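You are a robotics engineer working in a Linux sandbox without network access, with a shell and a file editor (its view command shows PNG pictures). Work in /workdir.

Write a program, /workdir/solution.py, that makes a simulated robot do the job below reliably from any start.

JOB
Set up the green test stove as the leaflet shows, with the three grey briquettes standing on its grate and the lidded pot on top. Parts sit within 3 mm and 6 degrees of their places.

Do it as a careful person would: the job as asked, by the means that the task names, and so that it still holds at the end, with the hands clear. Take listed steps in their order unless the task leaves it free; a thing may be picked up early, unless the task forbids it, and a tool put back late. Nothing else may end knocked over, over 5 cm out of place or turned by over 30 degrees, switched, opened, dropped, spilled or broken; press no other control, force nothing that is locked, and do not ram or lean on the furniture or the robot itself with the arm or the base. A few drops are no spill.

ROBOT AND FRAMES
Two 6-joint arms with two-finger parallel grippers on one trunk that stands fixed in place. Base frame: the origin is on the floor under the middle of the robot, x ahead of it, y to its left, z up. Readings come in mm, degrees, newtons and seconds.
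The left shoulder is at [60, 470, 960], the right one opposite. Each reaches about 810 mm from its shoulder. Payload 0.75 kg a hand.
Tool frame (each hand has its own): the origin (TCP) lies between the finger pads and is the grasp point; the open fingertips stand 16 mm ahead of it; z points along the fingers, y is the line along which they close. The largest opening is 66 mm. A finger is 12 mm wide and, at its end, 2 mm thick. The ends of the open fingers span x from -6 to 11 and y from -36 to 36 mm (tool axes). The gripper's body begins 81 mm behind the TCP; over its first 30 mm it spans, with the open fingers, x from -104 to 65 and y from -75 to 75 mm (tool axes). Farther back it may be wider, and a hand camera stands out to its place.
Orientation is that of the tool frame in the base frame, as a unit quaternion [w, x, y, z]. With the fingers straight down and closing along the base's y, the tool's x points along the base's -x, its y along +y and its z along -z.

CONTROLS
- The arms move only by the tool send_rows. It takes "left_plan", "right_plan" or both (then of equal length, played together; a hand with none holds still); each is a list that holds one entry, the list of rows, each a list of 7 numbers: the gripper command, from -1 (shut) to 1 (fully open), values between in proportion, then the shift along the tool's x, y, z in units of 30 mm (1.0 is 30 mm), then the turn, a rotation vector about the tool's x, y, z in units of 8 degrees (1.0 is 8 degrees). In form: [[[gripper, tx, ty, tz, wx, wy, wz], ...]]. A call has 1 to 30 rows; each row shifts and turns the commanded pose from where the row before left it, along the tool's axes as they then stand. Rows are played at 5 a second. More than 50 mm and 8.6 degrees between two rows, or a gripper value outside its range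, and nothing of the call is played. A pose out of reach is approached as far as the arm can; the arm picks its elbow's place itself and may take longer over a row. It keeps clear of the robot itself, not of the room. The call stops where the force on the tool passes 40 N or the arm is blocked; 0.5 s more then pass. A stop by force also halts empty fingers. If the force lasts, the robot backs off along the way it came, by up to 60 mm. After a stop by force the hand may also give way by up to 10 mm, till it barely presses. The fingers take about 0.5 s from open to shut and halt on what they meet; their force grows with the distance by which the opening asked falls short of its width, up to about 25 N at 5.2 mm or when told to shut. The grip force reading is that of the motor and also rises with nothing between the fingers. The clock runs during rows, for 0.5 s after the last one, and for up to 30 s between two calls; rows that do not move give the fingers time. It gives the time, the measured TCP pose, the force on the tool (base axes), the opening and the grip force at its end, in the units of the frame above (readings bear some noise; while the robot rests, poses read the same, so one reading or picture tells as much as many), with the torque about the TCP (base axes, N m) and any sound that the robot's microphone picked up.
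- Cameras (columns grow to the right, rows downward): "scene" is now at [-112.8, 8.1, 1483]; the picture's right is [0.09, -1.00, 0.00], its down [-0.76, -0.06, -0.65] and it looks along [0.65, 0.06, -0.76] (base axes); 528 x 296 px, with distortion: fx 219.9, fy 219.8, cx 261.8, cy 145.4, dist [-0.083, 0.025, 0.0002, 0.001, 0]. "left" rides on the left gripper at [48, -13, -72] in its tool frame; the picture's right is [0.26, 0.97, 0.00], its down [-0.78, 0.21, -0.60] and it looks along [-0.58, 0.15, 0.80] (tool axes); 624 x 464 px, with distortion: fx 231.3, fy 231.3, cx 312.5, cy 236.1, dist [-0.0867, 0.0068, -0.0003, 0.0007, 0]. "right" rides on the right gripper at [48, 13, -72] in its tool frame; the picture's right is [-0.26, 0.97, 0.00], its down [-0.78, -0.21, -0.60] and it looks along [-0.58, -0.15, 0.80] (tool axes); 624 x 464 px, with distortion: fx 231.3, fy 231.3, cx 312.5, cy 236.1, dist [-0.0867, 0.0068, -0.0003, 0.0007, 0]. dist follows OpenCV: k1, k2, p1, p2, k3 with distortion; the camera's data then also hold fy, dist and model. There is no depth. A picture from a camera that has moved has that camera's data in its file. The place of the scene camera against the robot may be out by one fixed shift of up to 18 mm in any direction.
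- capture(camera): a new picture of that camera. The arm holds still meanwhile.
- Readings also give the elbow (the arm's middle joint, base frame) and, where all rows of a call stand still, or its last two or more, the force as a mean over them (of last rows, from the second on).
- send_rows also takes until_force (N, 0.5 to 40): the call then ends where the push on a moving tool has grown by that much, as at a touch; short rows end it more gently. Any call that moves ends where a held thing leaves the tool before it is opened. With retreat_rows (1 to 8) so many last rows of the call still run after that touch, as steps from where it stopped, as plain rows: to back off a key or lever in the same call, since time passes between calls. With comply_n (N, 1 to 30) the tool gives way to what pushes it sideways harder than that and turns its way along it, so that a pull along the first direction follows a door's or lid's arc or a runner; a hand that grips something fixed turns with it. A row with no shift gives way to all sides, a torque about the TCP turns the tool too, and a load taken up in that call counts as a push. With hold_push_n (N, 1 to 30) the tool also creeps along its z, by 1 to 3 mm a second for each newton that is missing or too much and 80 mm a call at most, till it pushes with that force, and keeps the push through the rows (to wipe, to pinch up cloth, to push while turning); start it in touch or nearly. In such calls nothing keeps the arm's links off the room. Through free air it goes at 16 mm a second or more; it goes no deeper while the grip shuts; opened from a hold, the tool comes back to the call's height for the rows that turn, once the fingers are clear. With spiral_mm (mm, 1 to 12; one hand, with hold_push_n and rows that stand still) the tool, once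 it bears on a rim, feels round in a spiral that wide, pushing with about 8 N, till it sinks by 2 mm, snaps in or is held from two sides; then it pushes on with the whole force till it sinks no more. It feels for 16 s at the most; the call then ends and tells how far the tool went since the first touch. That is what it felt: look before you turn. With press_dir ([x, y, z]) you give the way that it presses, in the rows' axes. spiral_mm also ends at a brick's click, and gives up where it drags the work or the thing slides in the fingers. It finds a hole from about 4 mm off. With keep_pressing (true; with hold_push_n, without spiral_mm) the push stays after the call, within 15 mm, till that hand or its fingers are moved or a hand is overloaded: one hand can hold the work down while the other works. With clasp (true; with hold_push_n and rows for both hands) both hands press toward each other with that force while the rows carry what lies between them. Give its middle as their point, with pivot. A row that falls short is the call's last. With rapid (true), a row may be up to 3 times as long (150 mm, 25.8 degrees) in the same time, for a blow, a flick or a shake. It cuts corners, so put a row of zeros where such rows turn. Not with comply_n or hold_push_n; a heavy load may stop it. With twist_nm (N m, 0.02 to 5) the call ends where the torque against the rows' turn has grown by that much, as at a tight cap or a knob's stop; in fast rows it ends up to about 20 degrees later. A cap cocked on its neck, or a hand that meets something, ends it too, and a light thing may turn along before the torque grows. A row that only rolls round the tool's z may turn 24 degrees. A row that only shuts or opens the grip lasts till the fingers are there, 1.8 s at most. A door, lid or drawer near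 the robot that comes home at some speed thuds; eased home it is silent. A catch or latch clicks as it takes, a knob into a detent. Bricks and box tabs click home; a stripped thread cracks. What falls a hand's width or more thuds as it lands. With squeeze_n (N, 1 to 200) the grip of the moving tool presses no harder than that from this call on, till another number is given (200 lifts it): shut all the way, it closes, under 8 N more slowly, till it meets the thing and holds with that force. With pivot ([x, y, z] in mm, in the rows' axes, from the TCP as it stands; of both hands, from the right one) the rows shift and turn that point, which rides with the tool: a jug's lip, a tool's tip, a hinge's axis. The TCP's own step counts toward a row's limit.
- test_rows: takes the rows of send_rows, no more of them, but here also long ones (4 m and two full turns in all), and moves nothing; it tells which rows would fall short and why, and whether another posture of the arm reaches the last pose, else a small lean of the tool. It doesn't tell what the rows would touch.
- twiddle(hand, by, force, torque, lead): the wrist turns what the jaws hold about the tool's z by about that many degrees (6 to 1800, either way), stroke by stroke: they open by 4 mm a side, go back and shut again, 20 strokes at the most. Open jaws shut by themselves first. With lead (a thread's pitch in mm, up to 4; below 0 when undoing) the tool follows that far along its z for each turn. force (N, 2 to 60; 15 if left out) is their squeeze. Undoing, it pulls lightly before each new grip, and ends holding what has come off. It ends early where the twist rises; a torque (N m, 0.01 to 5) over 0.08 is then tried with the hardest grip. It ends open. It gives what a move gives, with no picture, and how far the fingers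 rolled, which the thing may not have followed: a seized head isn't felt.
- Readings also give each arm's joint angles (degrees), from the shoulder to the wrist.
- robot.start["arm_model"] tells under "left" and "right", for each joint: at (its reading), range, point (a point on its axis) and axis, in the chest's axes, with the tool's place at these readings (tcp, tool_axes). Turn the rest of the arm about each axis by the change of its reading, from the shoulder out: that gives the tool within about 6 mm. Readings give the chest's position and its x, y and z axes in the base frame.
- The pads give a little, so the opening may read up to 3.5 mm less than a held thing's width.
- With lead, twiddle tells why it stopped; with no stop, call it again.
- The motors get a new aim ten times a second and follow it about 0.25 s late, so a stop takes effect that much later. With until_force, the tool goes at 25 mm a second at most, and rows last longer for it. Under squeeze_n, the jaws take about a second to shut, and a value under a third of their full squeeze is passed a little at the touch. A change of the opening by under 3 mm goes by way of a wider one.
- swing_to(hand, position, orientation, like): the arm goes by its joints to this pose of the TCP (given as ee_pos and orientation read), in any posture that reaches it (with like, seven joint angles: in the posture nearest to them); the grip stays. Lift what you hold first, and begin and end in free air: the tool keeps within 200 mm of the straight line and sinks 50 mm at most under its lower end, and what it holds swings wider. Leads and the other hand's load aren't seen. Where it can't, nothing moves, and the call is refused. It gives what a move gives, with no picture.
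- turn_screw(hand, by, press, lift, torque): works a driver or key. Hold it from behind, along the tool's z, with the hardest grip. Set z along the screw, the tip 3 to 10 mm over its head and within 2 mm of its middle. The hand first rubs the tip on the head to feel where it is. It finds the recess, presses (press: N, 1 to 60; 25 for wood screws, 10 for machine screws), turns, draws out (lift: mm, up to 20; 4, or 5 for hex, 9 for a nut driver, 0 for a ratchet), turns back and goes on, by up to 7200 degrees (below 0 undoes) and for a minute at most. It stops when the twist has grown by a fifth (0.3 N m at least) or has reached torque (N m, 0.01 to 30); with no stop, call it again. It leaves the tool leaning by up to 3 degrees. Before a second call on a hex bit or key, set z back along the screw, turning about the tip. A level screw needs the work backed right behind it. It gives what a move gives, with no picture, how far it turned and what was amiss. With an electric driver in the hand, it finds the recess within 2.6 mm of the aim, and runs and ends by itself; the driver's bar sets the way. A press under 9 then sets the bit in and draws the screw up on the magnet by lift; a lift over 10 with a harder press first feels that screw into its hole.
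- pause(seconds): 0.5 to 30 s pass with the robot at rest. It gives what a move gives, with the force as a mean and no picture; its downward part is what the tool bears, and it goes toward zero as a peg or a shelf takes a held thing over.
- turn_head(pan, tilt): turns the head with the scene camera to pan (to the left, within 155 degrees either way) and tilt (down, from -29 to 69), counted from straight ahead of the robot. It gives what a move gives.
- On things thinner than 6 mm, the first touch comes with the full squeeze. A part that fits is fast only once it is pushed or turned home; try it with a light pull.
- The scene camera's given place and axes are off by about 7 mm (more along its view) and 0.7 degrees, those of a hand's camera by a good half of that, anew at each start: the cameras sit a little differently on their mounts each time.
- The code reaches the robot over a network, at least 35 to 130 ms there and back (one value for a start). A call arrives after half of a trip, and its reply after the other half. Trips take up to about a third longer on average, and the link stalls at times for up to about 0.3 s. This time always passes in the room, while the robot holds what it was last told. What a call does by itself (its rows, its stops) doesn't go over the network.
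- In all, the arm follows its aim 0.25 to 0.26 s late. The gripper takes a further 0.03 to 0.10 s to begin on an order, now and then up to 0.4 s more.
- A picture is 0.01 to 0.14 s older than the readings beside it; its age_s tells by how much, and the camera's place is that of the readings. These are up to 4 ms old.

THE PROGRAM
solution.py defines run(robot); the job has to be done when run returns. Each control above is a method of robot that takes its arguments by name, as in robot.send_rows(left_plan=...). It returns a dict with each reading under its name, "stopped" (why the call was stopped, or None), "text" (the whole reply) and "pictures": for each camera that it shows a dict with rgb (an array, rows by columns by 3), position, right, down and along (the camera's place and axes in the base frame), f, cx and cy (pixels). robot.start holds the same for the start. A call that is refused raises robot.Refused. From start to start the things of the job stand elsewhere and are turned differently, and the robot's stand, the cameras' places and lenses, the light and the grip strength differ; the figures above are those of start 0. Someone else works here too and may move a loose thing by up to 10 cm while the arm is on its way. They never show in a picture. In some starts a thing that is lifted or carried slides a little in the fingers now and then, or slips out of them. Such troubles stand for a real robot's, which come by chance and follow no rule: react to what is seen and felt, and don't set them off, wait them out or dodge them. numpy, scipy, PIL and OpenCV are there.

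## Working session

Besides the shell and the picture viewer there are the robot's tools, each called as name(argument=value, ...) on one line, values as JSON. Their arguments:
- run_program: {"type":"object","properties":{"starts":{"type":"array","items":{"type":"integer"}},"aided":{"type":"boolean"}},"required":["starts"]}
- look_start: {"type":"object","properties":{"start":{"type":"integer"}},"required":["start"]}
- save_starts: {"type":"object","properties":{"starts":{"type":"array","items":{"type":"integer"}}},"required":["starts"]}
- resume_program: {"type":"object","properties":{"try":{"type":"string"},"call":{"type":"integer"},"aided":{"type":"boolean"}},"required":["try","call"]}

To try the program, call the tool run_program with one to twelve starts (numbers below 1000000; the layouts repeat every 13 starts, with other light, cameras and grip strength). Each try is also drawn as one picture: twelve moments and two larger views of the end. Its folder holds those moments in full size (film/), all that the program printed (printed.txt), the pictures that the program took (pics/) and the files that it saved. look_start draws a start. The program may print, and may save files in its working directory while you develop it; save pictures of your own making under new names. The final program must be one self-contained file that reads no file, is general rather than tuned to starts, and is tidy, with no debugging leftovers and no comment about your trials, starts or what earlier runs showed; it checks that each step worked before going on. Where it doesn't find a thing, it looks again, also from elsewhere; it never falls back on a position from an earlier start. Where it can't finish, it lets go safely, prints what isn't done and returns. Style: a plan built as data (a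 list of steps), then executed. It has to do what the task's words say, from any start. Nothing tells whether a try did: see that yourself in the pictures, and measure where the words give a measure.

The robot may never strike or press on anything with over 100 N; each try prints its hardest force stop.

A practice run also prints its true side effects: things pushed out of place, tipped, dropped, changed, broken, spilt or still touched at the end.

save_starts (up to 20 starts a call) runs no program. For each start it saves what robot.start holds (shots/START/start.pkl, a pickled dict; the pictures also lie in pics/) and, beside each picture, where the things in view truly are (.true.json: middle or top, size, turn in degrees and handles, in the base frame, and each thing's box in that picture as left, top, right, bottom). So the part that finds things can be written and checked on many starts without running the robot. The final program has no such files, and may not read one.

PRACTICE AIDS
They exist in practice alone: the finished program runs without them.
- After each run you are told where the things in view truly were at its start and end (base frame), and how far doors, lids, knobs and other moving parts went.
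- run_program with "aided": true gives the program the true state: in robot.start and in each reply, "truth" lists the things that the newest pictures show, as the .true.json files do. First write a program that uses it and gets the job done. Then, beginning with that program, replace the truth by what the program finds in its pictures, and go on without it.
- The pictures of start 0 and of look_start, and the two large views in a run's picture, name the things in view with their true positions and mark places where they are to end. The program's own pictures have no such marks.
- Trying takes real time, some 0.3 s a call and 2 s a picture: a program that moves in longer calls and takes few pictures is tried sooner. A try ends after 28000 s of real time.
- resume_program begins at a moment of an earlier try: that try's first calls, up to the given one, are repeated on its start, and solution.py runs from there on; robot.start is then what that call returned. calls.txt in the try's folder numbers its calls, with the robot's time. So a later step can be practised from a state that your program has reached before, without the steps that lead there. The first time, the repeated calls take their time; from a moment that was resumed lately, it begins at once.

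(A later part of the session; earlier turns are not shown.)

```bash
cd /workdir && cat dev/p7_clear.py dev/p5_arm.py
```

```text
# ---------------------------------------------------------------- keeping clear

def tube(r0, r1, z0, z1):
    """The distance of points from an upright tube, or a cylinder if r0 is 0."""
    r0 = r0 or -r1
    return lambda p: outside(np.abs(np.stack([np.hypot(p[:, 0], p[:, 1]) - (r0 + r1) / 2, p[:, 2] - (z0 + z1) / 2], 1))
                             - ((r1 - r0) / 2, (z1 - z0) / 2))


def box(low, high, T=np.eye(4)):
    """The distance of points from a box."""
    return lambda p: outside(np.abs(apply(inv(T), p) - np.add(low, high) / 2) - np.subtract(high, low) / 2)


def outside(excess):
    return np.linalg.norm(np.maximum(excess, 0), axis=1) + np.minimum(excess.max(1), 0)


SOLIDS = {
    "stove": [tube(53.4, 75, 0, RIM_Z + 1), tube(0, 75, 0, LEDGE_Z)],
    "ring": [tube(55.6, 65.3, 0, RING_H)],
    "pot": [tube(55, 57, 0, POT_H), tube(0, 57, 0, 3), box((56, -15, 41), (76.5, 15, 48.5)), box((-76.5, -15, 41), (-56, 15, 48.5))],
    "pan": [box((-34, -38, 0), (34, 69.5, 28.3)), box((-6.3, -70, 8), (6.3, -38, 26))],
    "grate": [tube(0, 52, 0, GRATE_T), tube(0, 6.2, 0, 47.3)],
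    "briquette": [tube(0, 18, 0, 66)],
    "rest": [box((-19, -8, 20), (19, 8, REST_H)), box((-14.5, -8, 0), (14.5, 8, 20))],
    "lid": [tube(0, 59, 0, 10), tube(0, 35, 0, 15), tube(0, 12, 0, 37)],
    "leaflet": [box((-6, -214, 0), (12, 214, 313), pose((-96.5, 0, 0), rot("y", 30.2))), box((-100, -214, 0), (100, 214, 4)),
                box((RIDGE_X, -214, 0), (100, 214, 235))],
}


def skin(quads, spacing, margin):
    """Balls (x, y, z, radius) spread over some quads."""
    points = []
    for a, b, c, d in quads:
        u, v = (np.linspace(0, 1, 2 + int(max(norm(e), norm(f)) / spacing * 2)) for e, f in ((b - a, c - d), (d - a, c - b)))
        points.append(np.linspace(a + np.outer(u, b - a), d + np.outer(u, c - d), len(v)).reshape(-1, 3))
    points = np.concatenate(points)
    points = points[np.unique(np.round(points / spacing), axis=0, return_index=True)[1]]
    return np.c_[points, np.full(len(points), margin)]


BALLS = {kind: skin(mesh.quads, 14, 4) for kind, mesh in MESH.items() if kind != "leaflet"}
FINGER_BALLS = np.array([(x, y, z, 1.5 + (16 - z) / 30) for upper, lower in zip(FINGER, FINGER[1:])
                         for z, a, b, inner, outer in np.linspace(upper, lower, 1 + int((upper[0] - lower[0]) / 7), endpoint=False)
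                         for x in np.linspace(a, b, 4) for y in (inner, outer)])
BODY_BALLS = np.r_[skin(Mesh(block(-28, 28, -75, 75, -115, -81, IRON), block(28, 65, -32, 32, -100, -70, IRON),
                             block(-110, -28, -40, 40, -165, -95, IRON)).quads, 17, 10),
                   [(0, 0, z, 48) for z in (-130, -155, -180, -205)]]
TRUNK_CORNER = (168, 848)               # x and z of the trunk's upper front edge, with the margin that the robot keeps
FOREARM_BALLS = np.array([(0, 0, z, 48) for z in range(-270, 1, 27)])


def placed(balls, T):
    """Balls carried to a pose or to each pose of a stack, as one list."""
    centres = apply(T, balls[:, :3]).reshape(-1, 3)
    return np.c_[centres, np.resize(balls[:, 3], len(centres))]


def arm_balls(arm, q, opening):
    frames, finger = arm.frames(q), FINGER_BALLS + (0, opening / 2, 0, 0)
    return np.r_[placed(np.r_[finger, finger * (1, -1, 1, 1), BODY_BALLS], frames[5]), placed(FOREARM_BALLS, frames[3])]


def room(balls, kind, T):
    """The least gap, up to 40 mm, between some balls and a thing."""
    size = 340 if kind == "leaflet" else 105
    near = balls[((balls[:, :3] - T[:3, 3]) ** 2).sum(1) < (balls[:, 3] + size + 40) ** 2]
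    local = apply(inv(T), near[:, :3])
    return min((solid(local) - near[:, 3]).min(initial=40) for solid in SOLIDS[kind])


def headroom(arm, balls):
    """The least gap between some balls and the table or the robot's trunk."""
    beyond = balls[:, [0, 2]] - arm.error[[6, 8]] - TRUNK_CORNER
    return (np.minimum(balls[:, 2] - TABLE_Z, outside(beyond)) - balls[:, 3]).min()


def raised(arm, q, height, thrift):
    """A pose that holds the hand higher, drawn in as far as reach demands, or by thrift mm for each unit of strain saved."""
    T, pulls = shifted(arm.frames(q)[5], (0, 0, height)), np.arange(0, 260, 10)
    poses = nudged(T, np.outer(pulls, np.r_[unit((SHOULDER[arm.side] - T[:3, 3]) * (1, 1, 0)), 0, 0, 0]))
    options = arm.solve(poses)
    cost = pulls + thrift * np.where(np.abs(options - q).max(1) < 70, strain(options, arm.weight()), np.inf)
    return poses[cost.argmin()] if np.isfinite(cost.min()) else arm.frames(q)[5]


def route(arm, goal, things, ready):
    """A path of joint angles to a goal that keeps the arm and its load clear: up as far as need be, across, and down."""
    def gaps(q):
        balls = arm_balls(arm, q, arm.opening)
        if arm.load:
            balls = np.r_[balls, placed(BALLS[arm.load.kind], arm.frames(q)[5] @ arm.grasp())]
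        return np.array([headroom(arm, balls) - 12] + [room(balls, b.kind, b.T) for b in things if not b.held])

    def climbs(q):
        """Straight ways up that come no nearer to anything, each with its cost."""
        here, ways = gaps(q), [(0.0, np.array([q]))]
        for height, thrift in product((45, 100, 180), (40, 0.1)):
            way = np.r_[[q], arm.line(raised(arm, q, height, thrift), 35, arm.frames(q)[5])]
            if np.isfinite(way).all() and (gaps(way) > np.minimum(0.4 * here, here - 2)).all():
                ways.append((height / 40 + strain(way[-1], arm.weight()), way))
        return ways

    options = sorted(product(climbs(arm.q), climbs(goal)), key=lambda pair: pair[0][0] + pair[1][0])
    for wanted, between, ((_, up), (_, down)) in product((14, 5), ([], [ready]), options):
        stops = [up[-1], *between, down[-1]]
        if gaps(np.array(stops)).min() >= wanted:
            across = np.concatenate([arm.arc(b, a) for a, b in zip(stops, stops[1:])])
            if gaps(np.r_[across, (across[1:] + across[:-1]) / 2]).min() >= wanted:
                return np.r_[up[1:], across, down[::-1][1:]]
    raise Trouble(f"there is no clear way for the {arm.side} arm")


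# ---------------------------------------------------------------- choosing arm and grip

Grip = namedtuple("Grip", "T width opening cost")       # the tool's pose in the thing's frame, and the jaws shut and open
Move = namedtuple("Move", "cost thing arm grip turn site blockers sweep")
PAD_X, LET_GO = 2.5, 11.0                               # the pads' middle in the tool's frame; the jaws open by this much
BLOCKED, RELAYED = 12.0, 5.0                            # costs of first setting a part aside, and of putting it down on the way
HOPELESS = 80.0                                         # no move is tried at a higher cost


def grips(point, heading, pitches, width, opening, easy_pitch, cost=0.0):
    return [Grip(pose(point, pointing(heading, pitch)) @ pose((-PAD_X, 0, 0)), width, opening, cost + (pitch / easy_pitch) ** 2)
            for pitch in pitches]


def wall_grips(radius, rim, angles, *details):
    """Pinches of a round wall at the angles of its flats. The farther the fingers lean, the less deep they may reach."""
    depths = {-30: 12, -20: 14, -10: 15, 0: 15, 10: 15, 20: 15, 30: 14, 35: 13, 40: 11, 45: 9, 50: 7, 55: 5, 60: 2}
    return [grip._replace(T=grip.T @ pose((0, 0, -6))) for pitch, depth in depths.items() for a in angles for side in (90, -90)
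            for grip in grips(rot("z", a) @ (radius, 0, rim - depth), a + side, [pitch], *details)]


def fallen_grips(kind, point, heading, *jaws):
    """Grips for a part that lies on its side, with the front of the pads at a point above the table."""
    return [grip._replace(T=inv(FALLEN[kind][0]) @ grip.T @ pose((0, 0, -10))) for turn in (0, 180)
            for grip in grips(point, heading + turn, (-50, -40, -30, -15, 0, 15, 30, 40, 50), *jaws, 90, 5)]


GRIPS = {
    "pan": [grip for pitches, cost in (((17.5, *range(20, 56, 5)), 0), ((15,), 1), (range(-10, 11, 5), 2))
            for grip in grips((0, -65, 24), 90, pitches, 12.6, 30, 45, cost)],
    "grate": grips((0, 0, 38), 0, range(-20, 51, 10), 12.4, 34, 35),
    "briquette": grips((0, 0, 54), 0, range(-20, 71, 10), 35.4, 54, 35) + fallen_grips("briquette", (13, 0, 13.5), 0, 35.4, 54),
    "ring": wall_grips(RING_MID, RING_H, range(110, 191, 20), 9.7, 25, 15),
    "rest": (grips((0, 0, 42), 0, range(-30, 61, 10), 15.8, 34, 35) + grips((0, 0, 42), 90, range(-30, 61, 10), 38, 56, 35, 2)
             + fallen_grips("rest", (0, -14.5, 12), 90, 37.5, 56) + fallen_grips("rest", (9, 0, 12), 0, 40, 58)),
    "pot": wall_grips(56, POT_H, np.arange(33.75, 150, 22.5), 2, 25, 22) + grips((71, 0, 51), 180, range(25, 66, 10), 30, 48, 35, 3),
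    "lid": grips((0, 0, 35), 0, range(-20, 61, 10), 22, 44, 35),
}


def symmetries(kind):
    return turns("z", np.arange(0, 360, LOOKS[kind].period or 15))


def upward(*heights):
    return [flat(0, 0, z) for z in heights]


class Site:
    """A place for a thing, on the table or on another thing. The stops on the way in are poses relative to that place:
    those of the approach lie in free air, those of the insertion may touch, and the last of them lies beyond the place."""

    def __init__(self, place, base=None, step=None):
        self.place, self.base, self.step = place, base, step
        vertical = [inv(place) @ T @ place for T in upward(85, 45, 16, 2, -2.5)]
        self.way = WAYS[step.kind] if step else Way(vertical[:3], vertical[3:], 3.5, (0, 0, 0), None, None)

    def at(self, stop=np.eye(4)):
        return (self.base.T if self.base else np.eye(4)) @ self.place @ stop


class Visit:
    """For one arm at one site of a thing: the cost of each grip at each equivalent turn, refined on demand."""

    def __init__(self, arm, thing, site, things, placing, options=None):
        self.arm, self.kind, self.site, self.placing = arm, thing.kind, site, placing
        self.lenience = 2.0 if options else 0.0     # with the thing in hand, the margins may be used
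        self.others, self.grips = [b for b in things if b is not thing], options or GRIPS[thing.kind]
        self.stops, self.checked = site.at(np.array(site.way.approach + site.way.insertion[:-1])), {}
        self.q = arm.solve(self.stops @ symmetries(self.kind)[:, None] @ np.array([g.T for g in self.grips])[:, None, None])
        self.cost = strain(self.q, LOADS[self.kind]).max(-1) + np.where(np.abs(np.diff(self.q, axis=2)).max((2, 3)) < 45, 0, np.inf)
        self.cost += arm.burden(self.q[:, :, -1], self.kind, site.at())
        for q in arm.mishaps:
            self.cost += 2.5 * np.exp(-np.nan_to_num(np.abs(self.q[:, :, -1] - q).max(-1) / 14) ** 2)

    def refine(self, g, k):
        """Adds the cost of nearness to other things. Loose parts in the way are noted; anything else forbids it."""
        hand = arm_balls(self.arm, self.q[g, k], self.grips[g].width + LET_GO if self.placing else self.grips[g].opening)
        both = np.r_[hand, placed(BALLS[self.kind], self.stops)] if self.placing else hand
        blockers = []
        if headroom(self.arm, hand) + self.lenience < 0 or not self.placing and room(hand, self.kind, self.site.at()) < 0:
            self.cost[g, k] = np.inf
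        for body in self.others:
            loose = body.kind in GRIPS and not body.step
            space = room(both if loose or not self.site.base else hand, body.kind, body.T) + self.lenience
            blockers += [body] * bool(loose and space < 0)
            self.cost[g, k] += (4 if body.kind == "leaflet" else 1.5) * math.exp(-space / 8) if space >= 0 else BLOCKED if loose else np.inf
        self.checked[g, k] = blockers, both

    def best_turn(self, g, limit):
        """The cheapest turn for a grip, refined as far as it may cost less than the limit."""
        while True:
            k = int(self.cost[g].argmin())
            if (g, k) in self.checked or self.cost[g, k] >= limit:
                return k
            self.refine(g, k)


def best_move(thing, starts, goals, limit):
    """The cheapest move, given visits of the same arms to its start and its goal; None if it costs more than limit."""
    best = None
    for start, goal in zip(starts, goals):
        holds = np.array([grip.cost for grip in start.grips]) * (2.8 if goal.site.step else 1)     # fitting needs a good hold
        least = start.cost.min(1) + goal.cost.min(1) + holds
        for g in np.argsort(least):
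            if least[g] >= limit:
                break
            j = goal.best_turn(g, limit - holds[g] - start.cost[g].min())
            spent = holds[g] + goal.cost[g, j]
            i = start.best_turn(g, limit - spent)
            if spent + start.cost[g, i] < limit:
                limit, first, last = spent + start.cost[g, i], start.checked[g, i], goal.checked[g, j]
                best = Move(limit, thing, start.arm, start.grips[g], symmetries(thing.kind)[i], goal.site,
                            first[0] + last[0], np.r_[first[1], last[1]])
    return best


def held_turn(arm, site, things):
    """The cost at which an arm can put its load at a site as it holds it, and the best equivalent turn for that."""
    visit = Visit(arm, arm.load, site, things, True, [Grip(inv(arm.grasp()), arm.opening, None, 0)])
    k = visit.best_turn(0, np.inf)
    return visit.cost[0, k] if (0, k) in visit.checked and not visit.checked[0, k][0] else np.inf, symmetries(arm.load.kind)[k]


class Planner:
    """Chooses the next move: straight to the goal, by way of a bare spot, or of a part that is in the way."""

    def __init__(self, arms, things, bare):
        self.arms, self.things, self.bare = arms, things, bare

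    def visits(self, thing, site, placing):
        return [Visit(arm, thing, site, self.things, placing) for arm in self.arms]

    def spots(self, thing, near, keep_out=np.zeros((0, 4)), most=14, lying=False, crowded=False):
        """Sites on the table, nearest to a point first; if crowded, also those from which small parts must be taken away."""
        others = [b for b in self.things if b is not thing and not (crowded and b.kind in FALLEN and not b.step)]
        stance, period = (FALLEN[thing.kind][0], 360) if lying else (np.eye(4), LOOKS[thing.kind].period)
        radius = np.linalg.norm(placed(BALLS[thing.kind], stance)[:, :2], axis=1).max()
        cells, count = FIELD[self.bare > (0.6 if thing.kind == "pan" else 1) * radius + 6], 0
        while len(cells) and count < most:
            x, y = cells[np.linalg.norm(cells - near, axis=1).argmin()]
            poses = [flat(x, y, TABLE_Z, yaw) @ stance for yaw in np.arange(0, period or 1, 30)]
            poses = [T for T in poses if all(room(placed(BALLS[thing.kind], T), b.kind, b.T) > 8 for b in others)
                     and room(keep_out, thing.kind, T) > 10]
            cells = cells[np.linalg.norm(cells - (x, y), axis=1) > (30 if poses else 12)]
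            count += bool(poses)
            yield from map(Site, poses)

    def relay(self, thing, spots, goals, limit):
        """The first of two moves that bring a thing to its goal by way of one of some spots, with the cost of both."""
        starts, best = self.visits(thing, Site(thing.T), False), None
        for spot in spots:
            second = best_move(thing, self.visits(thing, spot, False), goals, limit - RELAYED)
            first = second and best_move(thing, starts, self.visits(thing, spot, True), limit - RELAYED - second.cost)
            if first:
                limit = first.cost + second.cost + RELAYED
                best = first._replace(cost=limit, blockers=first.blockers + second.blockers, sweep=np.r_[first.sweep, second.sweep])
        return best

    def set_down(self, arm):
        """A spot on the table for what an arm holds."""
        def cost(spot):
            return held_turn(arm, spot, self.things)[0] + norm(spot.at()[:2, 3] - arm.load.T[:2, 3]) / 150

        best = min(self.spots(arm.load, arm.load.T[:2, 3], most=40), key=cost, default=None)
        if not best or np.isinf(cost(best)):
            raise Trouble(f"there is no place to put the {arm.load.kind} down")
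        return best

    def aside(self, thing, keep_out=np.zeros((0, 4)), depth=3):
        """A move that takes a thing out of the way, or first what is in its own way."""
        starts, best = self.visits(thing, Site(thing.T), False), None
        for spot in self.spots(thing, thing.T[:2, 3], keep_out):
            best = best_move(thing, starts, self.visits(thing, spot, True), best.cost - 0.3 if best else HOPELESS) or best
        return self.unblocked(best, thing, depth - 1)

    def unblocked(self, move, thing, depth):
        if not move or move.blockers and not depth:
            raise Trouble(f"no way was found to move the {thing.kind}")
        return self.aside(move.blockers[0], move.sweep, depth) if move.blockers else move

    def next_move(self, candidates, site):
        best, goals = None, {thing: self.visits(thing, site, True) for thing in candidates}
        for thing in sorted(candidates, key=lambda b: b.T[1, 3]):
            limit = best.cost - RELAYED if best else HOPELESS
            best = best_move(thing, self.visits(thing, Site(thing.T), False), goals[thing], limit) or best
        middle = (site.at()[0, 3] - 130, 0)
        for crowded, thing in product((False, True), candidates):
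            if not best or best.cost > RELAYED + 3 + crowded * BLOCKED:
                spots = self.spots(thing, middle, crowded=crowded)
                best = self.relay(thing, spots, goals[thing], best.cost if best else HOPELESS) or best
        for thing in [b for b in candidates if tilt_of(b.T) > 45]:      # it may have to be laid elsewhere before it can be stood up
            for onward in [site, *self.spots(thing, middle, most=2)]:
                best = best or self.relay(thing, self.spots(thing, middle, lying=True), self.visits(thing, onward, True), HOPELESS)
        return self.unblocked(best, candidates[0], 3)


# ---------------------------------------------------------------- driving an arm

WEIGHTS = np.array([0.00166, 0.00127, 0.0009])      # at elbow, wrist and TCP: degrees of shoulder sag per mm of lever
LOADS = {"pan": 0.00046, "grate": 0.00078, "briquette": 0.00018, "ring": 0.0013, "rest": 0.0005, "pot": 0.00035, "lid": 0.0001}
EASY_SAG = 2.32                                     # at about 0.15 degrees more, the shoulder can lift no further
SOFTNESS = np.array([0, 1, 0.7, 3.0, 2.0, 0])      # of each joint, against the shoulder
FRICTION = np.array([0.13, 0.42, 0.29, 0.1, 0.1, 0.16])    # degrees by which each joint trails its command
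SLIP = 0.12                                                 # degrees of motion over which that builds up


class Trouble(Exception):
    """A move did not go as meant; the step is taken up again from what can be seen."""


class Stopped(Trouble):
    """The robot cut a move short."""


def eased(n):
    t = np.arange(1, n + 1) / n
    return t * t * (3 - 2 * t)


class Arm:
    """One arm: where it truly is for given readings, and what to command so that it gets to given readings."""

    DOUBT = (0.7, 0.7, 0.7, 3.5, 3, 3.5, 6, 6, 3, 2, 2, 2, 0.25, 0.25, 0.25)

    def __init__(self, robot, side):
        self.robot, self.side = robot, side
        self.error = np.zeros(15)               # joint zeros, shift of the base, twist of the camera on its mount
        self.nominal = inv(self.reading(robot.start)) @ View(robot.start["pictures"][side]).T
        self.checks = 3                         # pictures in which the fingers are yet to be fitted
        self.aim = None                         # the commanded pose, where it is known
        self.lean, self.trim = np.zeros(6), np.zeros(6)
        self.grip, self.travel = 1.0, 0.0
        self.load = None                        # the thing held
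        self.hold = self.first_hold = None      # its pose as the camera has it: now, and when it was gripped
        self.width, self.dropped = 0.0, False   # the opening at which it was gripped, and whether it has slipped out
        self.jarred = self.awkward = False      # whether it has met something, and whether it would not go in as it is held
        self.mishaps = []                       # joint angles at which the present step went wrong
        self.trail = []                         # joint angles on the way into a tight place
        self.note(robot.start)

    def reading(self, reply):
        w, x, y, z = reply[self.side + "_orientation"]
        return pose(reply[self.side + "_ee_pos"], Rotation.from_quat([x, y, z, w]).as_matrix())

    def note(self, reply):
        self.q = joints(self.side, self.reading(reply))
        self.opening = reply[self.side + "_opening"]

    def correct(self, step):
        self.error = self.error + step

    def tool(self, error=None):
        """The true pose of the TCP."""
        error = self.error if error is None else error
        return shifted(links(self.side, self.q + error[:6])[-1], error[6:9])

    def frames(self, q):
        """The true poses of the links for joint readings or a stack of them."""
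        return [shifted(T, self.error[6:9]) for T in links(self.side, q + self.error[:6])]

    def camera(self, error=None):
        error = self.error if error is None else error
        return self.tool(error) @ nudged(self.nominal, error[9:])

    def grasp(self):
        """The pose of the load in the tool's frame."""
        return nudged(self.nominal, self.error[9:]) @ self.hold

    def weight(self):
        return LOADS[self.load.kind] if self.load else 0.0

    def burden(self, q, kind, T):
        """A cost that grows as a part at this pose comes near to what the shoulder can lift at these joint readings."""
        frames = self.frames(q)
        levers = [np.linalg.norm(F[..., :2, 3] - frames[0][..., :2, 3], axis=-1) for F in (frames[2], frames[4], frames[5], T)]
        sag = sum(weight * lever for weight, lever in zip((*WEIGHTS, LOADS[kind]), levers))
        return (np.fmax(sag - EASY_SAG, 0) / 0.03) ** 2

    def slope(self, of):
        """How the pose of the tool or the camera changes with each of the arm's errors."""
        here = of()
        return np.array([gap(here, of(self.error + 0.01 * e)) / 0.01 for e in np.eye(15)]).T

    def solve(self, T):
        """The joint readings at which the TCP truly has this pose (or stack of poses)."""
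        return joints(self.side, shifted(T, -self.error[6:9])) - self.error[:6]

    def command(self, q):
        """The pose to ask for so that the joints come to q in spite of gravity and friction."""
        frames = np.array(links(self.side, q))
        weights, centres, sag = WEIGHTS, frames[[2, 4, 5], :3, 3], np.zeros(6)
        if self.load:
            weights, centres = np.r_[weights, self.weight()], np.r_[centres, apply(frames[5] @ self.grasp(), [(0, 0, 20)])]
        for j, column in ((1, 1), (2, 1), (3, 2), (4, 1)):
            moment = np.cross(centres - frames[j, :3, 3], (0, 0, -1)) @ frames[j, :3, column]
            sag[j] = SOFTNESS[j] * (weights * moment)[(j > 1) + (j > 2):].sum()
        band = FRICTION + 0.52 * np.abs(sag) * (0, 1, 0, 0, 0, 0)
        return links(self.side, q - sag + band * self.lean + self.trim)[-1]

    def sync(self):
        self.lean = np.zeros(6)
        self.aim = self.command(self.q)
        x, y, z, w = Rotation.from_matrix(self.aim[:3, :3]).as_quat().tolist()
        try:
            self.note(self.robot.swing_to(hand=self.side, position=self.aim[:3, 3].tolist(), orientation=[w, x, y, z]))
        except self.robot.Refused:
            self.aim = links(self.side, self.q)[-1]

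    def play(self, poses):
        """Sends rows that lead the commanded pose through these poses."""
        rows = []
        for T in poses:
            whole = gap(self.aim, T)
            parts = max(1, math.ceil(norm(whole[:3]) / 45), math.ceil(norm(whole[3:]) / 8))
            for _ in range(parts):
                R = self.aim[:3, :3].T
                rows.append([self.grip, *(R @ whole[:3] / parts / 30).tolist(), *(R @ whole[3:] / parts / 8).tolist()])
                self.aim = nudged(self.aim, whole / parts)
        for first in range(0, len(rows), 30):
            try:
                reply = self.robot.send_rows(**{self.side + "_plan": [rows[first:first + 30]]})
                self.note(reply)
            except self.robot.Refused as refusal:
                reply = {"stopped": str(refusal)}
            self.dropped = bool(self.load) and (self.opening < 0.5 * self.width or "left the tool" in str(reply["stopped"]))
            if reply["stopped"] or self.dropped:
                self.aim = None
                if self.dropped:
                    raise Trouble(f"the {self.load.kind} slipped out")
                raise Stopped(f"the {self.side} arm {reply['stopped']}")

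    def lead(self, start, path):
        """Leads the joints' aim from a start along a path."""
        if not np.isfinite(path).all():
            raise Trouble(f"the way leads out of the {self.side} arm's reach")
        if self.aim is None:
            self.sync()
        path, poses = np.r_[[start], path], []
        for i in range(int(len(path) == 2), len(path)):
            ahead = path[min(i + 2, len(path) - 1)] - path[max(i - 1, 0)]
            self.lean = np.clip(ahead / SLIP + self.lean * (len(path) > 2), -1, 1)
            poses.append(self.command(path[i]))
        self.lean[1] = 0                        # else the shoulder creeps on
        self.travel += np.abs(np.diff(path, axis=0)).max(1).sum()
        self.play(poses + [poses[-1], self.command(path[-1])])

    def follow(self, path, free=True):
        """Goes along a path, and on after a stop that mere friction explains. What is missed in free air trims later commands."""
        for left in (3, 2, 1, 0):
            try:
                self.lead(self.q, path)
                break
            except Stopped:
                if not left or drag(self.q, self.weight()) < 24:
                    raise
                path = path[np.abs(path - self.q).max(1).argmin():]
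        if free:
            self.trim = np.clip(self.trim + 0.2 * np.clip(path[-1] - self.q, -0.6, 0.6), -1.5, 1.5)

    def line(self, T, step=20.0, start=None):
        """Joint angles along the straight way to a pose, with a soft start and end."""
        start = self.tool() if start is None else start
        whole = gap(start, T)
        n = max(2, math.ceil(1.5 * max(norm(whole[:3]), 4 * norm(whole[3:])) / step))
        return self.solve(nudged(start, eased(n)[:, None] * whole))

    def arc(self, q, start=None):
        """Joint angles that change evenly up to q, with a soft start and end."""
        start = self.q if start is None else start
        n = max(2, math.ceil(1.5 * np.abs((q - start) / (4, 4, 5, 7, 7, 8)).max()))
        return start + eased(n)[:, None] * (q - start)

    def settle(self, T, within, point=(0, 0, 0), tries=4):
        """Goes to a pose and corrects till a point of the tool lies sideways within so many mm of its aim."""
        for _ in range(tries):
            far = norm(gap(self.tool(), T)) > 4
            if not far and norm((apply(self.tool(), point) - apply(T, point)) * (1, 1, 0.5)) < within:
                break
            self.follow(self.line(T, 12) if far else self.solve(T)[None])

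    def back_out(self, keep=0):
        """Retraces the way into a tight place, up to its stop of this number."""
        stops, self.trail = [self.q, *self.trail[keep:][::-1]], self.trail[:keep]
        if len(stops) > 1:
            self.follow(np.concatenate([self.arc(b, a) for a, b in zip(stops, stops[1:])]), False)

    def relax(self):
        """The command that leaves the joints at rest where they are."""
        if self.aim is None:
            self.sync()
        self.lean = np.zeros(6)
        return self.command(self.q)

    def jaws(self, opening):
        rest = self.relax()
        self.play([rest])
        self.grip = float(np.clip(opening / 33 - 1, -1, 1))
        self.play([rest] * 3)
```

```bash
cd /workdir && cat dev/audit.py && python3 dev/audit.py 036,037 && cat dev/tail.py && cat dev/t15.py
```

```text
# last true offsets of all parts from their places, relative to the stove
exec(open('dev/vis.py').read())
NAMES={'silver ash pan':'pan','black grate':'grate','grey test briquette':'briquette','clay fire ring':'ring','black pot rest':'rest','silver test pot':'pot','silver pot lid':'lid'}
ALL={}
for run in sys.argv[1].split(','):
  for d in sorted(glob.glob('runs/%s_*'%run)):
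    try: sn=pickle.load(open(d+'/log.pkl','rb'))[0]
    except Exception: continue
    S=None; last={}; pot=None
    places=[s.place if s.base=='stove' else (PLAN[5].place if s.base=='ring' else PLAN[9].place)@s.place for s in PLAN]
    places[0]=places[0]@flat(0,-1.8,0)
    for s in sn:
        for t in s[4]:
            if t['name']=='green stove body': S=flat(*t['centre'][:2],750,t['yaw'])
        for t in s[4]:
            k=NAMES.get(t['name'])
            if k and S is not None:
                p=apply(inv(S),np.array([*t['centre'][:2],t['foot_top_z'][0]]))
                i=min([i for i,st in enumerate(PLAN) if st.kind==k],key=lambda i:norm(p-places[i][:3,3]))
                e=p-places[i][:3,3]
                if norm(e[:2])<18 and abs(e[2])<8: last[i]=(e,t['tilt'],wrap(t['yaw']-yaw_of(S@places[i]),LOOKS[k].period) if LOOKS[k].period else 0)
    o=' '.join('%s%s'%(st.kind[:2],'%.1f'%norm(last[i][0][:2])+('!' if norm(last[i][0][:2])>2.9 else '')+('z%.0f'%last[i][0][2] if abs(last[i][0][2])>1.9 else '')+('t%d'%last[i][1] if last[i][1]>2 else '')+('y%.0f'%last[i][2] if abs(last[i][2])>3.5 else '') if i in last else '--') for i,st in enumerate(PLAN))
    for i in last: ALL.setdefault(PLAN[i].kind,[]).append(norm(last[i][0][:2]))
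    print(d[5:8],d.split('start')[1],o)
print(' | '.join('%s rms %.2f >2.5: %d/%d'%(k,np.sqrt(np.mean(np.square(v))),sum(np.array(v)>2.5),len(v)) for k,v in ALL.items()))
036 65 pa3.0! gr1.0 br2.0 br0.3 br0.3 ri0.0 re1.7 re0.9 re1.4 po0.0 li1.0
036 66 pa2.0 gr1.4 br0.8 br0.8 br1.2 ri0.0 re1.5 re1.8 re1.4 po1.0 li0.0
036 67 pa1.3 gr1.4 br1.2 br0.8 br0.3 ri1.0 re1.5 re0.9 re2.4 po1.0 li2.2
036 68 pa3.0! gr0.0 br0.8 br1.2 br1.0 ri0.0 re0.4 re1.7 re0.5 po0.0 li1.0
036 69 pa2.0 gr1.0 br2.3 br2.8 br2.3 ri0.0 re0.4 re1.5 re1.4 po1.0 li0.0
036 70 pa2.2 gr1.4 br0.3 br0.8 br1.0 ri0.0 re1.0 re1.7 re2.7 po2.0 li1.0
036 71 pa2.0 gr2.0 br1.0 br1.1 br1.0 ri1.4 re1.5 re2.9 re2.1 po0.0 li1.0
036 72 pa2.2 gr1.0 br0.3 br1.8 br1.1 ri0.0 re2.8 re0.7 re1.4 po1.0 li1.4
036 73 pa2.2 gr1.4 br1.6 br1.1 br2.0 ri0.0 re0.4 re0.8 re2.4 po1.0 li1.4
036 74 pa2.2 gr1.4 br1.0 br2.3 br1.2 ri0.0 re0.4 re0.9 re1.4 po2.0 li1.4
036 76 pa1.3 gr1.0 br1.1 br0.3 br1.0 ri1.0 re2.3 re0.5 re2.4 po1.0 li1.0
036 77 pa2.0 gr1.0 br1.0 br2.0 br0.8 ri0.0 re1.9 re2.1 re1.4 po1.4 li1.0
037 78 pa2.0 gr1.0 br2.0 br0.3 br1.6 ri1.0 re1.7 re0.5 re5.4!z-6t20 po2.0 li3.2!
037 79 pa-- gr-- br-- br-- br-- ri-- re-- re-- re-- po-- li--
037 80 pa2.2 gr1.4 br1.2 br1.1 br1.2 ri1.0 re0.8 re0.9 re1.5 po1.0 li--
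037 81 pa1.1 gr1.4 br1.0 br-- br-- ri-- re-- re-- re-- po-- li--
037 82 pa3.0! gr1.0 br1.0 br1.2 br2.4 ri1.4 re1.3 re-- re-- po-- li--
037 83 pa2.2 gr1.0 br0.3 br2.0 br2.6 ri1.0 re1.9 re0.7 re0.8 po1.0 li2.2
037 84 pa2.2 gr1.4 br0.8 br0.8 br-- ri-- re-- re-- re-- po-- li--
037 85 pa1.3 gr1.4 br2.4t180 br0.3 br-- ri-- re-- re-- re-- po-- li--
037 86 pa3.0! gr1.0 br1.1 br1.4 br0.3 ri1.4 re0.4 re-- re-- po-- li--
037 87 pa2.0 gr1.0 br1.1 br1.4 br0.8 ri0.0 re1.9 re1.8 re-- po-- li--
037 88 pa1.3 gr1.4 br1.6 br0.3 br-- ri-- re-- re-- re-- po-- li--
037 89 pa2.0 gr0.0 br1.2 br0.3 br-- ri-- re-- re-- re-- po-- li--
pan rms 2.11 >2.5: 4/23 | grate rms 1.22 >2.5: 0/23 | briquette rms 1.34 >2.5: 2/63 | ring rms 0.78 >2.5: 0/18 | rest rms 1.72 >2.5: 4/49 | pot rms 1.21 >2.5: 0/15 | lid rms 1.51 >2.5: 1/14


# ================= development only =================
import pickle, time, traceback, json, os
np.set_printoptions(precision=1, suppress=True, linewidth=200)
CONF = __CONF__
DIAG, SNAPS, TAP = [], [], {}
KIND = {'silver ash pan':'pan','black grate':'grate','grey test briquette':'briquette','clay fire ring':'ring','black pot rest':'rest','silver test pot':'pot','silver pot lid':'lid','green stove body':'stove'}
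def D(*a): DIAG.append('%4d %4.0f ' % (TAP['r'].n, TAP['r'].t) + ' '.join(str(x) for x in a))
class Tap:
    def __init__(s, r): s.r, s.start, s.Refused, s.n, s.t, s.last, s.truth = r, r.start, r.Refused, 0, 0, r.start, []
    def __getattr__(s, name):
        f = getattr(s.r, name)
        def g(**k):
            if name == 'send_rows' and TAP.get('fuse'):
                (key, (rows,)), = k.items(); i, arm = TAP['fuse']; TAP['fuse'] = (i - len(rows), arm) if i >= len(rows) and arm.load else None
                if i < len(rows) and arm.load:
                    s.n += 2; D('DROP', arm.load.kind)
                    f(**{key: [rows[:i] + [[min(1, (arm.width + 9) / 33 - 1)] + r[1:] for r in (rows + 2 * [7 * [0]])[i:i + 3]]]})
                    out = f(**{key: [2 * [[-1] + 6 * [0]]]}); out['stopped'] = 'the held thing left the tool'; return out
            s.n += 1; out = f(**k); s.t = out.get('t', s.t)
            if 'left_opening' in out: s.last = out
            if name == 'capture': s.truth = out.get('truth', [])
            if name == 'capture' and s.n < 12 and k['camera'] == 'scene': D('NAMES', sorted({t['name'] for t in s.truth if t['name'] not in KIND}))
            if out.get('stopped'): D('STOPPED', out['stopped'][:75], [round(out[h + '_joint angles'][3]) for h in ('left', 'right')])
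            if 'sound' in out and out['sound']: D('SOUND', out['sound'])
            return out
        return g
class Pick(pickle.Pickler):
    def persistent_id(s, o):
        if isinstance(o, Tap): return ('robot', 0)
        if isinstance(o, Mesh): return ('mesh', [k for k, m in MESH.items() if m is o][0])
        if isinstance(o, Step): return ('step', [i for i, p in enumerate(PLAN) if p is o][0])
        if isinstance(o, type) and o.__name__ in ('Job', 'World', 'Arm', 'Head', 'Body', 'Grip', 'Site'): return ('cls', o.__name__)
class Unpick(pickle.Unpickler):
    def persistent_load(s, p): return TAP['r'] if p[0] == 'robot' else MESH[p[1]] if p[0] == 'mesh' else PLAN[p[1]] if p[0] == 'step' else globals()[p[1]]
def freeze(o):
    import io; b = io.BytesIO(); Pick(b).dump(o); return b.getvalue()
def thaw(b):
    import io; return Unpick(io.BytesIO(b)).load()
def wrapm(cls, name, before=None, after=None):
    if not hasattr(cls, name): return
    f = getattr(cls, name)
    def g(self, *a, **k):
        c = before(self, *a, **k) if before else None
        r = f(self, *a, **k)
        if after: after(self, r, c, *a, **k)
        return r
    setattr(cls, name, g)
def truth_of(b):
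    c = [t for t in TAP['r'].truth if KIND.get(t['name']) == b.kind]
    return min(c, key=lambda t: norm(np.array(t['centre']) - b.T[:3, 3])) if c else None
def after_look(w, r, c, eye):
    SNAPS.append((TAP['r'].n, eye.side, c, freeze(w), TAP['r'].truth))
    o = ' '.join('%s%.0f' % (b.kind[:2].upper() if b.held else b.kind[:2], 100 * b.match) + ('' if b in r[1] or b.held and not b.lost else '!') for b in w.things if b.seen > 15)
    known = TAP.setdefault('known', [])
    for t in TAP['r'].truth:
        held = any(a.load and a.load.kind == KIND.get(t['name']) and norm(a.load.T[:3, 3] - t['centre']) < 70 for a in w.arms)
        if not held and not any(n == t['name'] and norm(np.subtract(p, t['centre'])) < 2.5 for n, p in known):
            if any(n == t['name'] for n, p in known) and not any(b.kind == KIND.get(t['name']) and norm((apply(b.T, (0, 0, t['size'][2] / 2)) - t['centre'])) < 16 and t['tilt'] < 3 for b in w.things if b.kind != 'stove') and TAP['r'].t > 45: D('TRUTH', t['name'], t['centre'], t['yaw'], 'tilt', t['tilt'])
            known.append((t['name'], t['centre']))
    if eye.load:
        g = gap(TAP['g0'], eye.grasp()); t = truth_of(eye.load)
        o += ' | slid %s tilt %.1f' % (g, tilt_of(eye.load.T)) + (' true %s' % t['tilt'] if t else '')
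        if 'site' in TAP: o += ' off %s' % (inv(TAP['site'].at()) @ eye.load.T)[:3, 3]
    D('  look', eye.side, o)
def after_jaws(a, r, c, opening, **k):
    D('  jaws %.0f -> %.1f' % (opening, a.opening))
def before_lift(j, a):
    TAP.update(g0=a.grasp(), fuse=None); rng = TAP.setdefault('rng', np.random.default_rng(int(1e3 * abs(j.world.things[0].T[0, 3]))))
    seen = TAP.setdefault('dropped', Counter()); kind = a.load.kind
    if rng.random() < CONF.get('drop', {}).get(kind, 0) * (0.25 if seen[kind] >= LOOKS[kind].count else 1):
        seen[kind] += 1; TAP['fuse'] = (int(rng.integers(5, 13) if rng.random() < 0.8 else rng.integers(14, 30)), a)
wrapm(Job, 'lift', before_lift)
wrapm(Job, 'insert', lambda *a: TAP.update(fuse=None))
def after_lead(a, r, c, start, path):
    if a.load and TAP.get('inserting'):
        at = lambda T: (inv(TAP['site'].at()) @ T @ a.grasp())[:3, 3]
        D('    aim', at(a.frames(path[-1])[5]), 'at', at(a.tool()), 'q', a.q[1:3].round())
wrapm(Arm, 'lead', None, after_lead)
def after_follow(a, r, c, path, free=True, **k):
    if not free: pass
    elif a.load and free and 'site' not in TAP:
        p = a.command(a.q); LOADS[a.load.kind] += 1e-4; s = gap(a.command(a.q), p)[2]; LOADS[a.load.kind] -= 1e-4
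        D('  weight', a.load.kind, '%.1f' % (1e4 * LOADS[a.load.kind] + gap(a.frames(path[-1])[5], a.tool())[2] / s))
    elif CONF.get('moves') and norm(gap(a.frames(path[-1])[5], a.tool())[:3]) > 3: D('  moved', len(path), 'miss', gap(a.frames(path[-1])[5], a.tool()))
def before_pick(j, m):
    TAP['move'] = m; TAP.pop('site', None)
    D('PICK', m.thing.kind, m.thing.T[:3, 3], m.arm.side, 'pitch %.0f w %.0f cost %.1f' % (tilt_of(m.grip.T @ np.diag([1, 1, -1, 1])), m.grip.width, m.cost), 'to', 'goal' if m.site.step else m.site.at()[:3, 3])
def before_put(j, arm, site): TAP['site'] = site; return arm.load
def after_put(j, r, b, arm, site):
    t, o = truth_of(b), ''
    if t and site.base and truth_of(site.base):
        u = truth_of(site.base); T = lambda t: flat(*t['centre'][:2], t['foot_top_z'][0], t['yaw'])
        B = T(u) @ flat(0, 0, 0, yaw_of(site.base.T) - u['yaw'] - wrap(yaw_of(site.base.T) - u['yaw'], LOOKS[site.base.kind].period))
        o = 'true %s tilt %s' % (np.array(misfit(Body(b.kind, T(t)), B @ site.place)), t['tilt'])
        x = -arm.tool()[:3, 0] * (1, 1, 0); x = unit(x); H = np.array([x[:2], (-x[1], x[0])])
        o += ' fwd/left bel %s true %s' % (H @ (b.T - site.at())[:2, 3], H @ (T(t) - B @ site.place)[:2, 3])
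    D('PUT', b.kind, np.array(misfit(b, site.at())), o)
def before_step(j, *a):
    TAP['inserting'] = 0
    if not any(x.load for x in j.world.arms): TAP['saves'][TAP['r'].n] = freeze(j)
    D('STEP', a[0].words) if TAP.get('step') is not a[0] else D('  again')
    TAP['step'] = a[0]
    if CONF.get('until') and a[0].kind == CONF['until']: raise KeyboardInterrupt
def offs(j, parts):
    S = j.world.assembly()[0]; u = truth_of(S); o = ''
    for b in parts:
        t = truth_of(b); p = (S.T @ flat(*(b.kind == 'briquette') * b.step.place[:2, 3], 0))[:2, 3]
        o += ' %s %s' % (b.kind[:2], b.T[:2, 3] - p) + (' true %s' % (np.subtract(t['centre'], u['centre'])[:2] - (flat(0, 0, 0, u['yaw']) @ b.step.place)[:2, 3] * (b.kind == 'briquette')) if t and u else '')
    return o
def before_measure(j, b):
    TAP['parts'] = P = [x for x in j.world.things if x.step and WAYS[x.kind].snug and x.kind in (b.kind, b.step.base)]; TAP['job'] = j; D('MEASURE', offs(j, P))
def after_inspect(j, *a, **k):
    if TAP.get('parts'): D('   sees', offs(j, [b for b in TAP['parts'] if b.step]))
def after_measure(j, *a):
    D('MEASURED', 'again: %s' % [b.kind for b in TAP['parts'] if not b.step] if any(not b.step for b in TAP['parts']) else 'ok'); TAP['parts'] = None
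wrapm(Job, 'measure', before_measure, after_measure); wrapm(Job, 'inspect', None, after_inspect)
wrapm(World, 'reconsider', lambda w, v, b: tilt_of(b.T), lambda w, r, c, v, b: D('STANCE %.0f -> %.0f' % (c, tilt_of(b.T))))
_init = Trouble.__init__
Trouble.__init__ = lambda s, *a: (_init(s, *a), D('TROUBLE', *a))[0]
wrapm(World, 'look', lambda w, eye: freeze(w), after_look); wrapm(Arm, 'jaws', None, after_jaws); wrapm(Arm, 'follow', None, after_follow)
wrapm(World, 'census', lambda w, *a: list(w.things), lambda w, r, c, *a: [b for b in w.things if b not in c] and D('  found', ' '.join('%s(%.0f,%.0f,%.0f%s)' % (b.kind[:2], *b.T[:2, 3], yaw_of(b.T), ',lying' if tilt_of(b.T) > 20 else '') for b in w.things if b not in c), 'missing', w.missing()))
wrapm(World, 'vote', lambda w, v, b: (b.sure, yaw_of(b.T)), lambda w, r, c, v, b: (c[0] != b.sure or b.sure and abs(wrap(c[1] - yaw_of(b.T), 360)) > 1) and D('  sure' if b.sure else '  unsure', b.kind, '%.0f' % yaw_of(b.T)))
wrapm(Job, 'insert', lambda *a: TAP.update(inserting=1), lambda j, r, c, arm, site, poses: (TAP.update(inserting=0), D('  insert', arm.load.kind if site.step else 'table', r, (inv(site.at()) @ arm.tool() @ arm.grasp())[:3, 3]))); wrapm(Job, 'pick', before_pick); wrapm(Job, 'put', before_put, after_put); wrapm(Job, 'recover', before_step); wrapm(Job, 'regain', lambda j, b: D('REGAIN', b.kind, b.T[:3, 3])); wrapm(World, 'forget', lambda w, b: D('FORGET', b.kind, b.T[:3, 3], '%.2f' % b.match, b.seen))
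_run = run
def run(robot):
    TAP['r'] = r = Tap(robot); TAP['saves'] = {}; t0 = time.time()
    try:
        if CONF.get('resume'):
            folder, call = CONF['resume']; r.n = call
            saves = pickle.load(open('/workdir/runs/%s/log.pkl' % folder, 'rb'))[1]; job = thaw(saves[call])
            job.attempts, job.in_vain, job.settings = Counter(), Counter(), Counter()
            if getattr(job, 'footing', None) is None: job.footing = thaw(saves[min(saves)]).world.footing()
            for b in job.world.things: b.measured = getattr(b, 'measured', True)
            for a in job.world.arms: a.jarred = False
            Job.__new__ = lambda cls, *a: job if a else object.__new__(cls)
            Job.__init__ = Job.survey = lambda s, *a: None
        _run(r)
    except KeyboardInterrupt:
        pass
    except Exception:
        DIAG.append(traceback.format_exc()[-500:]); print('CRASH', traceback.format_exc()[-80:])
    D('END %.0f s real, %.0f s cpu' % (time.time() - t0, time.process_time()))
    open('diag.txt', 'w').write('\n'.join(DIAG) + '\n'); pickle.dump((SNAPS, TAP['saves']), open('log.pkl', 'wb'))
# t15 run kind look...: sightings with scores vs truth
exec(open('dev/vis.py').read())
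R=Run(sys.argv[1]); kind=sys.argv[2]
for n in map(int,sys.argv[3:]):
    W,e=R.world(n); W.upset.add(kind); v=W.look(e)[0]; g=W.guesses
    print(n,e.side,'truth',[(t['centre'],t['tilt']) for t in R.snaps[n][4] if KIND.get(t['name'])==kind],'known',[b.T[:2,3].round() for b in W.of_kind(kind)])
    def spy(view,kind,x,y,others):
        r=g(view,kind,x,y,others); print('   blob %.0f %.0f'%(x,y),' '.join('%s/%.0f:%.2f'%(apply(T,(0,0,25))[:2].round(),tilt_of(T),s) for s,T in r)); return r
    W.guesses=spy; W.sightings(v,kind,W.things)
```

```bash
cd /workdir && sed -i 's/flat(0,-1.8,0)/flat(0,-0.5,0)/' dev/audit.py && python3 - <<'E'
s=open('dev/audit.py').read()
s=s.replace("    print(d[5:8],d.split('start')[1],o)","    print(d[5:8],d.split('start')[1],o,*(['pan',last[0][0].round(1),'%.0f'%last[0][2]] if 0 in last and len(sys.argv)>2 else []))")
open('dev/audit.py','w').write(s)
E
python3 dev/audit.py 036,037 pan | cut -c1-14,68-200; for s in 82 86 80; do grep -n "PUT pan" -B16 runs/037_start$s/diag.txt | cut -c1-170 | grep -v "weight"; echo; done
```

```text
036 65 pa2.3 gli1.0 pan [-2.1  0.8  1. ] 0
036 66 pa1.4 gli0.0 pan [1.4 0.  1. ] 0
036 67 pa0.0 gli2.2 pan [0. 0. 1.] 0
036 68 pa2.3 gli1.0 pan [-2.1  0.8  1. ] 0
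036 69 pa1.4 gli0.0 pan [-1.4  0.   1. ] 0
036 70 pa1.0 gli1.0 pan [-0.7  0.8  1. ] 0
036 71 pa1.4 gli1.0 pan [-1.4  0.   1. ] 0
036 72 pa1.0 gli1.4 pan [-0.7  0.8  1. ] 0
036 73 pa1.0 gli1.4 pan [0.7 0.8 1. ] -1
036 74 pa1.0 gli1.4 pan [-0.7  0.8  1. ] 0
036 76 pa0.0 gli1.0 pan [0. 0. 1.] 0
036 77 pa1.4 gli1.0 pan [-1.4  0.   1. ] 0
037 78 pa1.4 g po2.0 li3.2! pan [-1.4  0.   1. ] 0
037 79 pa-- gr
037 80 pa1.0 gli-- pan [-0.7  0.8  1. ] 0
037 81 pa2.2 gn [-0.7 -2.1  1. ] 0
037 82 pa2.3 g- pan [-2.1  0.8  1. ] 0
037 83 pa1.0 gli2.2 pan [-0.7  0.8  1. ] 0
037 84 pa1.0 gan [-0.7  0.8  1. ] 0
037 85 pa0.0 g-- pan [0. 0. 1.] -1
037 86 pa2.3 g- pan [2.1 0.8 1. ] 0
037 87 pa1.4 g-- pan [-1.4  0.   1. ] 0
037 88 pa0.0 gan [0. 0. 1.] 0
037 89 pa1.4 gan [-1.4  0.   1. ] 0
pan rms 1.42 > 1.34 >2.5: 2/63 | ring rms 0.78 >2.5: 0/18 | rest rms 1.72 >2.5: 4/49 | pot rms 1.21 >2.5: 0/15 | lid rms 1.51 >2.5: 1/14
27-  54  151     aim [   6.2 -109.8    5.8] at [   6.3 -110.5    3.7] q [ 32. 103.]
28-  55  153     aim [  13.2 -109.3    5.3] at [  11.4 -110.7    3.4] q [ 32. 103.]
29-  56  155     aim [  11.5 -102.5    5.1] at [   9.6 -102.4    4. ] q [ 33. 101.]
30-  57  156     aim [  7.  -95.8   4.8] at [  6.9 -95.7   3. ] q [34. 99.]
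31-  58  159     aim [  1.2 -79.    4.3] at [  0.8 -79.    2.6] q [37. 94.]
32-  59  162     aim [ -0.  -44.    3.8] at [ -0.5 -43.7   3.7] q [42. 83.]
33-  60  165     aim [-0.  -5.   2.3] at [ 0.9 -3.6  2.3] q [49. 69.]
34-  61  167     aim [0.  1.3 1.3] at [0.8 1.1 1.9] q [50. 67.]
35-  62  167   look right st82 ri90 PA63 po65 re78 re97 re88 | slid [-0.2 -0.  -0.  -0.  -0.1  0. ] tilt 2.3 true 0 off [2.  1.4 4.1]
36-  62  167   insert pan True [2.  1.4 4.1]
37-  64  169   look right st89 ri98 PA74 po71 re78 re96 | slid [-0.2 -0.  -0.  -0.1 -0.1  0. ] tilt 0.4 true 1 off [0.8 0.5 3.4]
38-  66  171   look right st86 ri96 PA77 po70 re80 re96 | slid [-0.2 -0.  -0.  -0.1 -0.1  0. ] tilt 0.2 true 1 off [0.7 0.6 3.3]
39-  68  173   look right st87 ri96 PA67 po63 re78 re97 | slid [-0.2 -0.  -0.  -0.1 -0.2  0. ] tilt 0.1 true 0 off [0.2 1.  1.5]
40-  70  176   jaws 24 -> 24.2
41-  72  178 TRUTH silver ash pan [481.0, 33.0, 770.0] -45.0 tilt 0
42-  72  178   look right st77 ri88 pa78 po75 re83 re95
43:  72  178 PUT pan [1.8 0.4 0.7] true [1.5 1.  0. ] tilt 0 fwd/left bel [1.2 1.3] true [-0.4  1.4]

87- 139  296     aim [  11.5 -102.5    3.3] at [   9.3 -101.8    4.3] q [40. 89.]
88- 140  298     aim [  7.  -95.8   3. ] at [  6.1 -95.    4.5] q [41. 87.]
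89- 141  300     aim [  1.2 -79.    2.5] at [  0.7 -77.2   5.2] q [44. 80.]
90- 142  303     aim [  0. -44.   2.] at [  1.1 -42.5   3.1] q [51. 67.]
91- 143  306     aim [ 0.  -5.   0.5] at [ 0.5 -2.4  3.6] q [60. 49.]
92- 144  308 STOPPED stopped in row 5 (right hand): the force on the tool passed its limit at 40 [102, 46]
93- 144  308 TROUBLE the right arm stopped in row 5 (right hand): the force on the tool passed its limit at 40 N (the readings are from after the stop); the commanded pos
94- 145  308   look right st62 ri77 PA58 re54 re86 | slid [-0.8 -0.1 -0.2  0.2 -0.2  0. ] tilt 0.7 true 0 off [1.7 0.4 1.3]
95- 145  308   insert pan True [1.7 0.4 1.3]
96- 148  311   unsure ring 28
97- 148  311   look right st64 ri79 PA59 re63 re83 | slid [-0.8 -0.1 -0.2  0.2 -0.2  0. ] tilt 0.3 true 0 off [1.4 0.9 1.8]
98- 150  313   look right st55 ri76 PA65 re59 re81 | slid [-0.1  0.1  0.1 -0.1  0.  -0. ] tilt 0.6 true 0 off [1.  0.3 1.3]
99- 152  317   jaws 24 -> 24.2
100- 154  320   sure ring 28
101- 154  320 TRUTH silver ash pan [484.0, 131.0, 770.0] -45.0 tilt 0
102- 154  320   look right st79 ri88 pa81 po86 re72 re87
103: 154  320 PUT pan [2.9 0.5 0.7] true [2.1 1.  0. ] tilt 0 fwd/left bel [ 1.6 -2.4] true [ 0.3 -2.1]

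61-  89  176   look right st81 ri92 PA87 br78 br91 | slid [-0.1  0.   0.  -0.  -0.  -0. ] tilt 0.2 true 0 off [   5.8 -130.9   34. ]
62-  91  179   look right st80 ri93 PA89 br65 | slid [-0.1 -0.  -0.  -0.  -0.  -0. ] tilt 0.2 true 0 off [   8.  -127.3    4.2]
63-  96  186     aim [   6.2 -114.3    4. ] at [   6.3 -114.8    4.1] q [ 33. 100.]
64-  97  188     aim [   6.2 -109.8    4. ] at [   6.  -109.1    5.4] q [33. 99.]
65-  98  189     aim [  13.2 -109.3    3.5] at [  11.3 -108.4    5.1] q [33. 99.]
66-  99  191     aim [  11.5 -102.5    3.3] at [   9.1 -101.9    4.5] q [34. 97.]
67- 100  193     aim [  7.  -95.8   3. ] at [  5.9 -95.8   4. ] q [36. 95.]
68- 101  195     aim [  1.2 -79.    2.5] at [  1.2 -77.9   3.7] q [38. 89.]
69- 102  198     aim [ -0. -44.   2.] at [ -0.4 -43.1   3. ] q [44. 78.]
70- 103  201     aim [-0.  -5.   0.5] at [-0.3 -3.9  4.7] q [51. 63.]
71- 104  203     aim [-0.   1.3 -0.5] at [-1.  -0.2  2.1] q [53. 61.]
72- 105  203   look right st88 ri77 PA43 po82 re74 re71 | slid [-0.1  0.   0.  -0.  -0.  -0. ] tilt 0.3 true 0 off [-0.2  0.2  2.1]
73- 105  203   insert pan True [-0.2  0.2  2.1]
74- 107  206   jaws 24 -> 24.4
75- 109  208 TRUTH silver ash pan [432.0, 83.0, 770.0] -45.0 tilt 0
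76- 109  208   look right st83 ri85 pa81 li90 po84
77: 109  208 PUT pan [1.6 0.4 0.6] true [0.8 1.  0. ] tilt 0 fwd/left bel [1.6 0.4] true [0.3 0.7]
```

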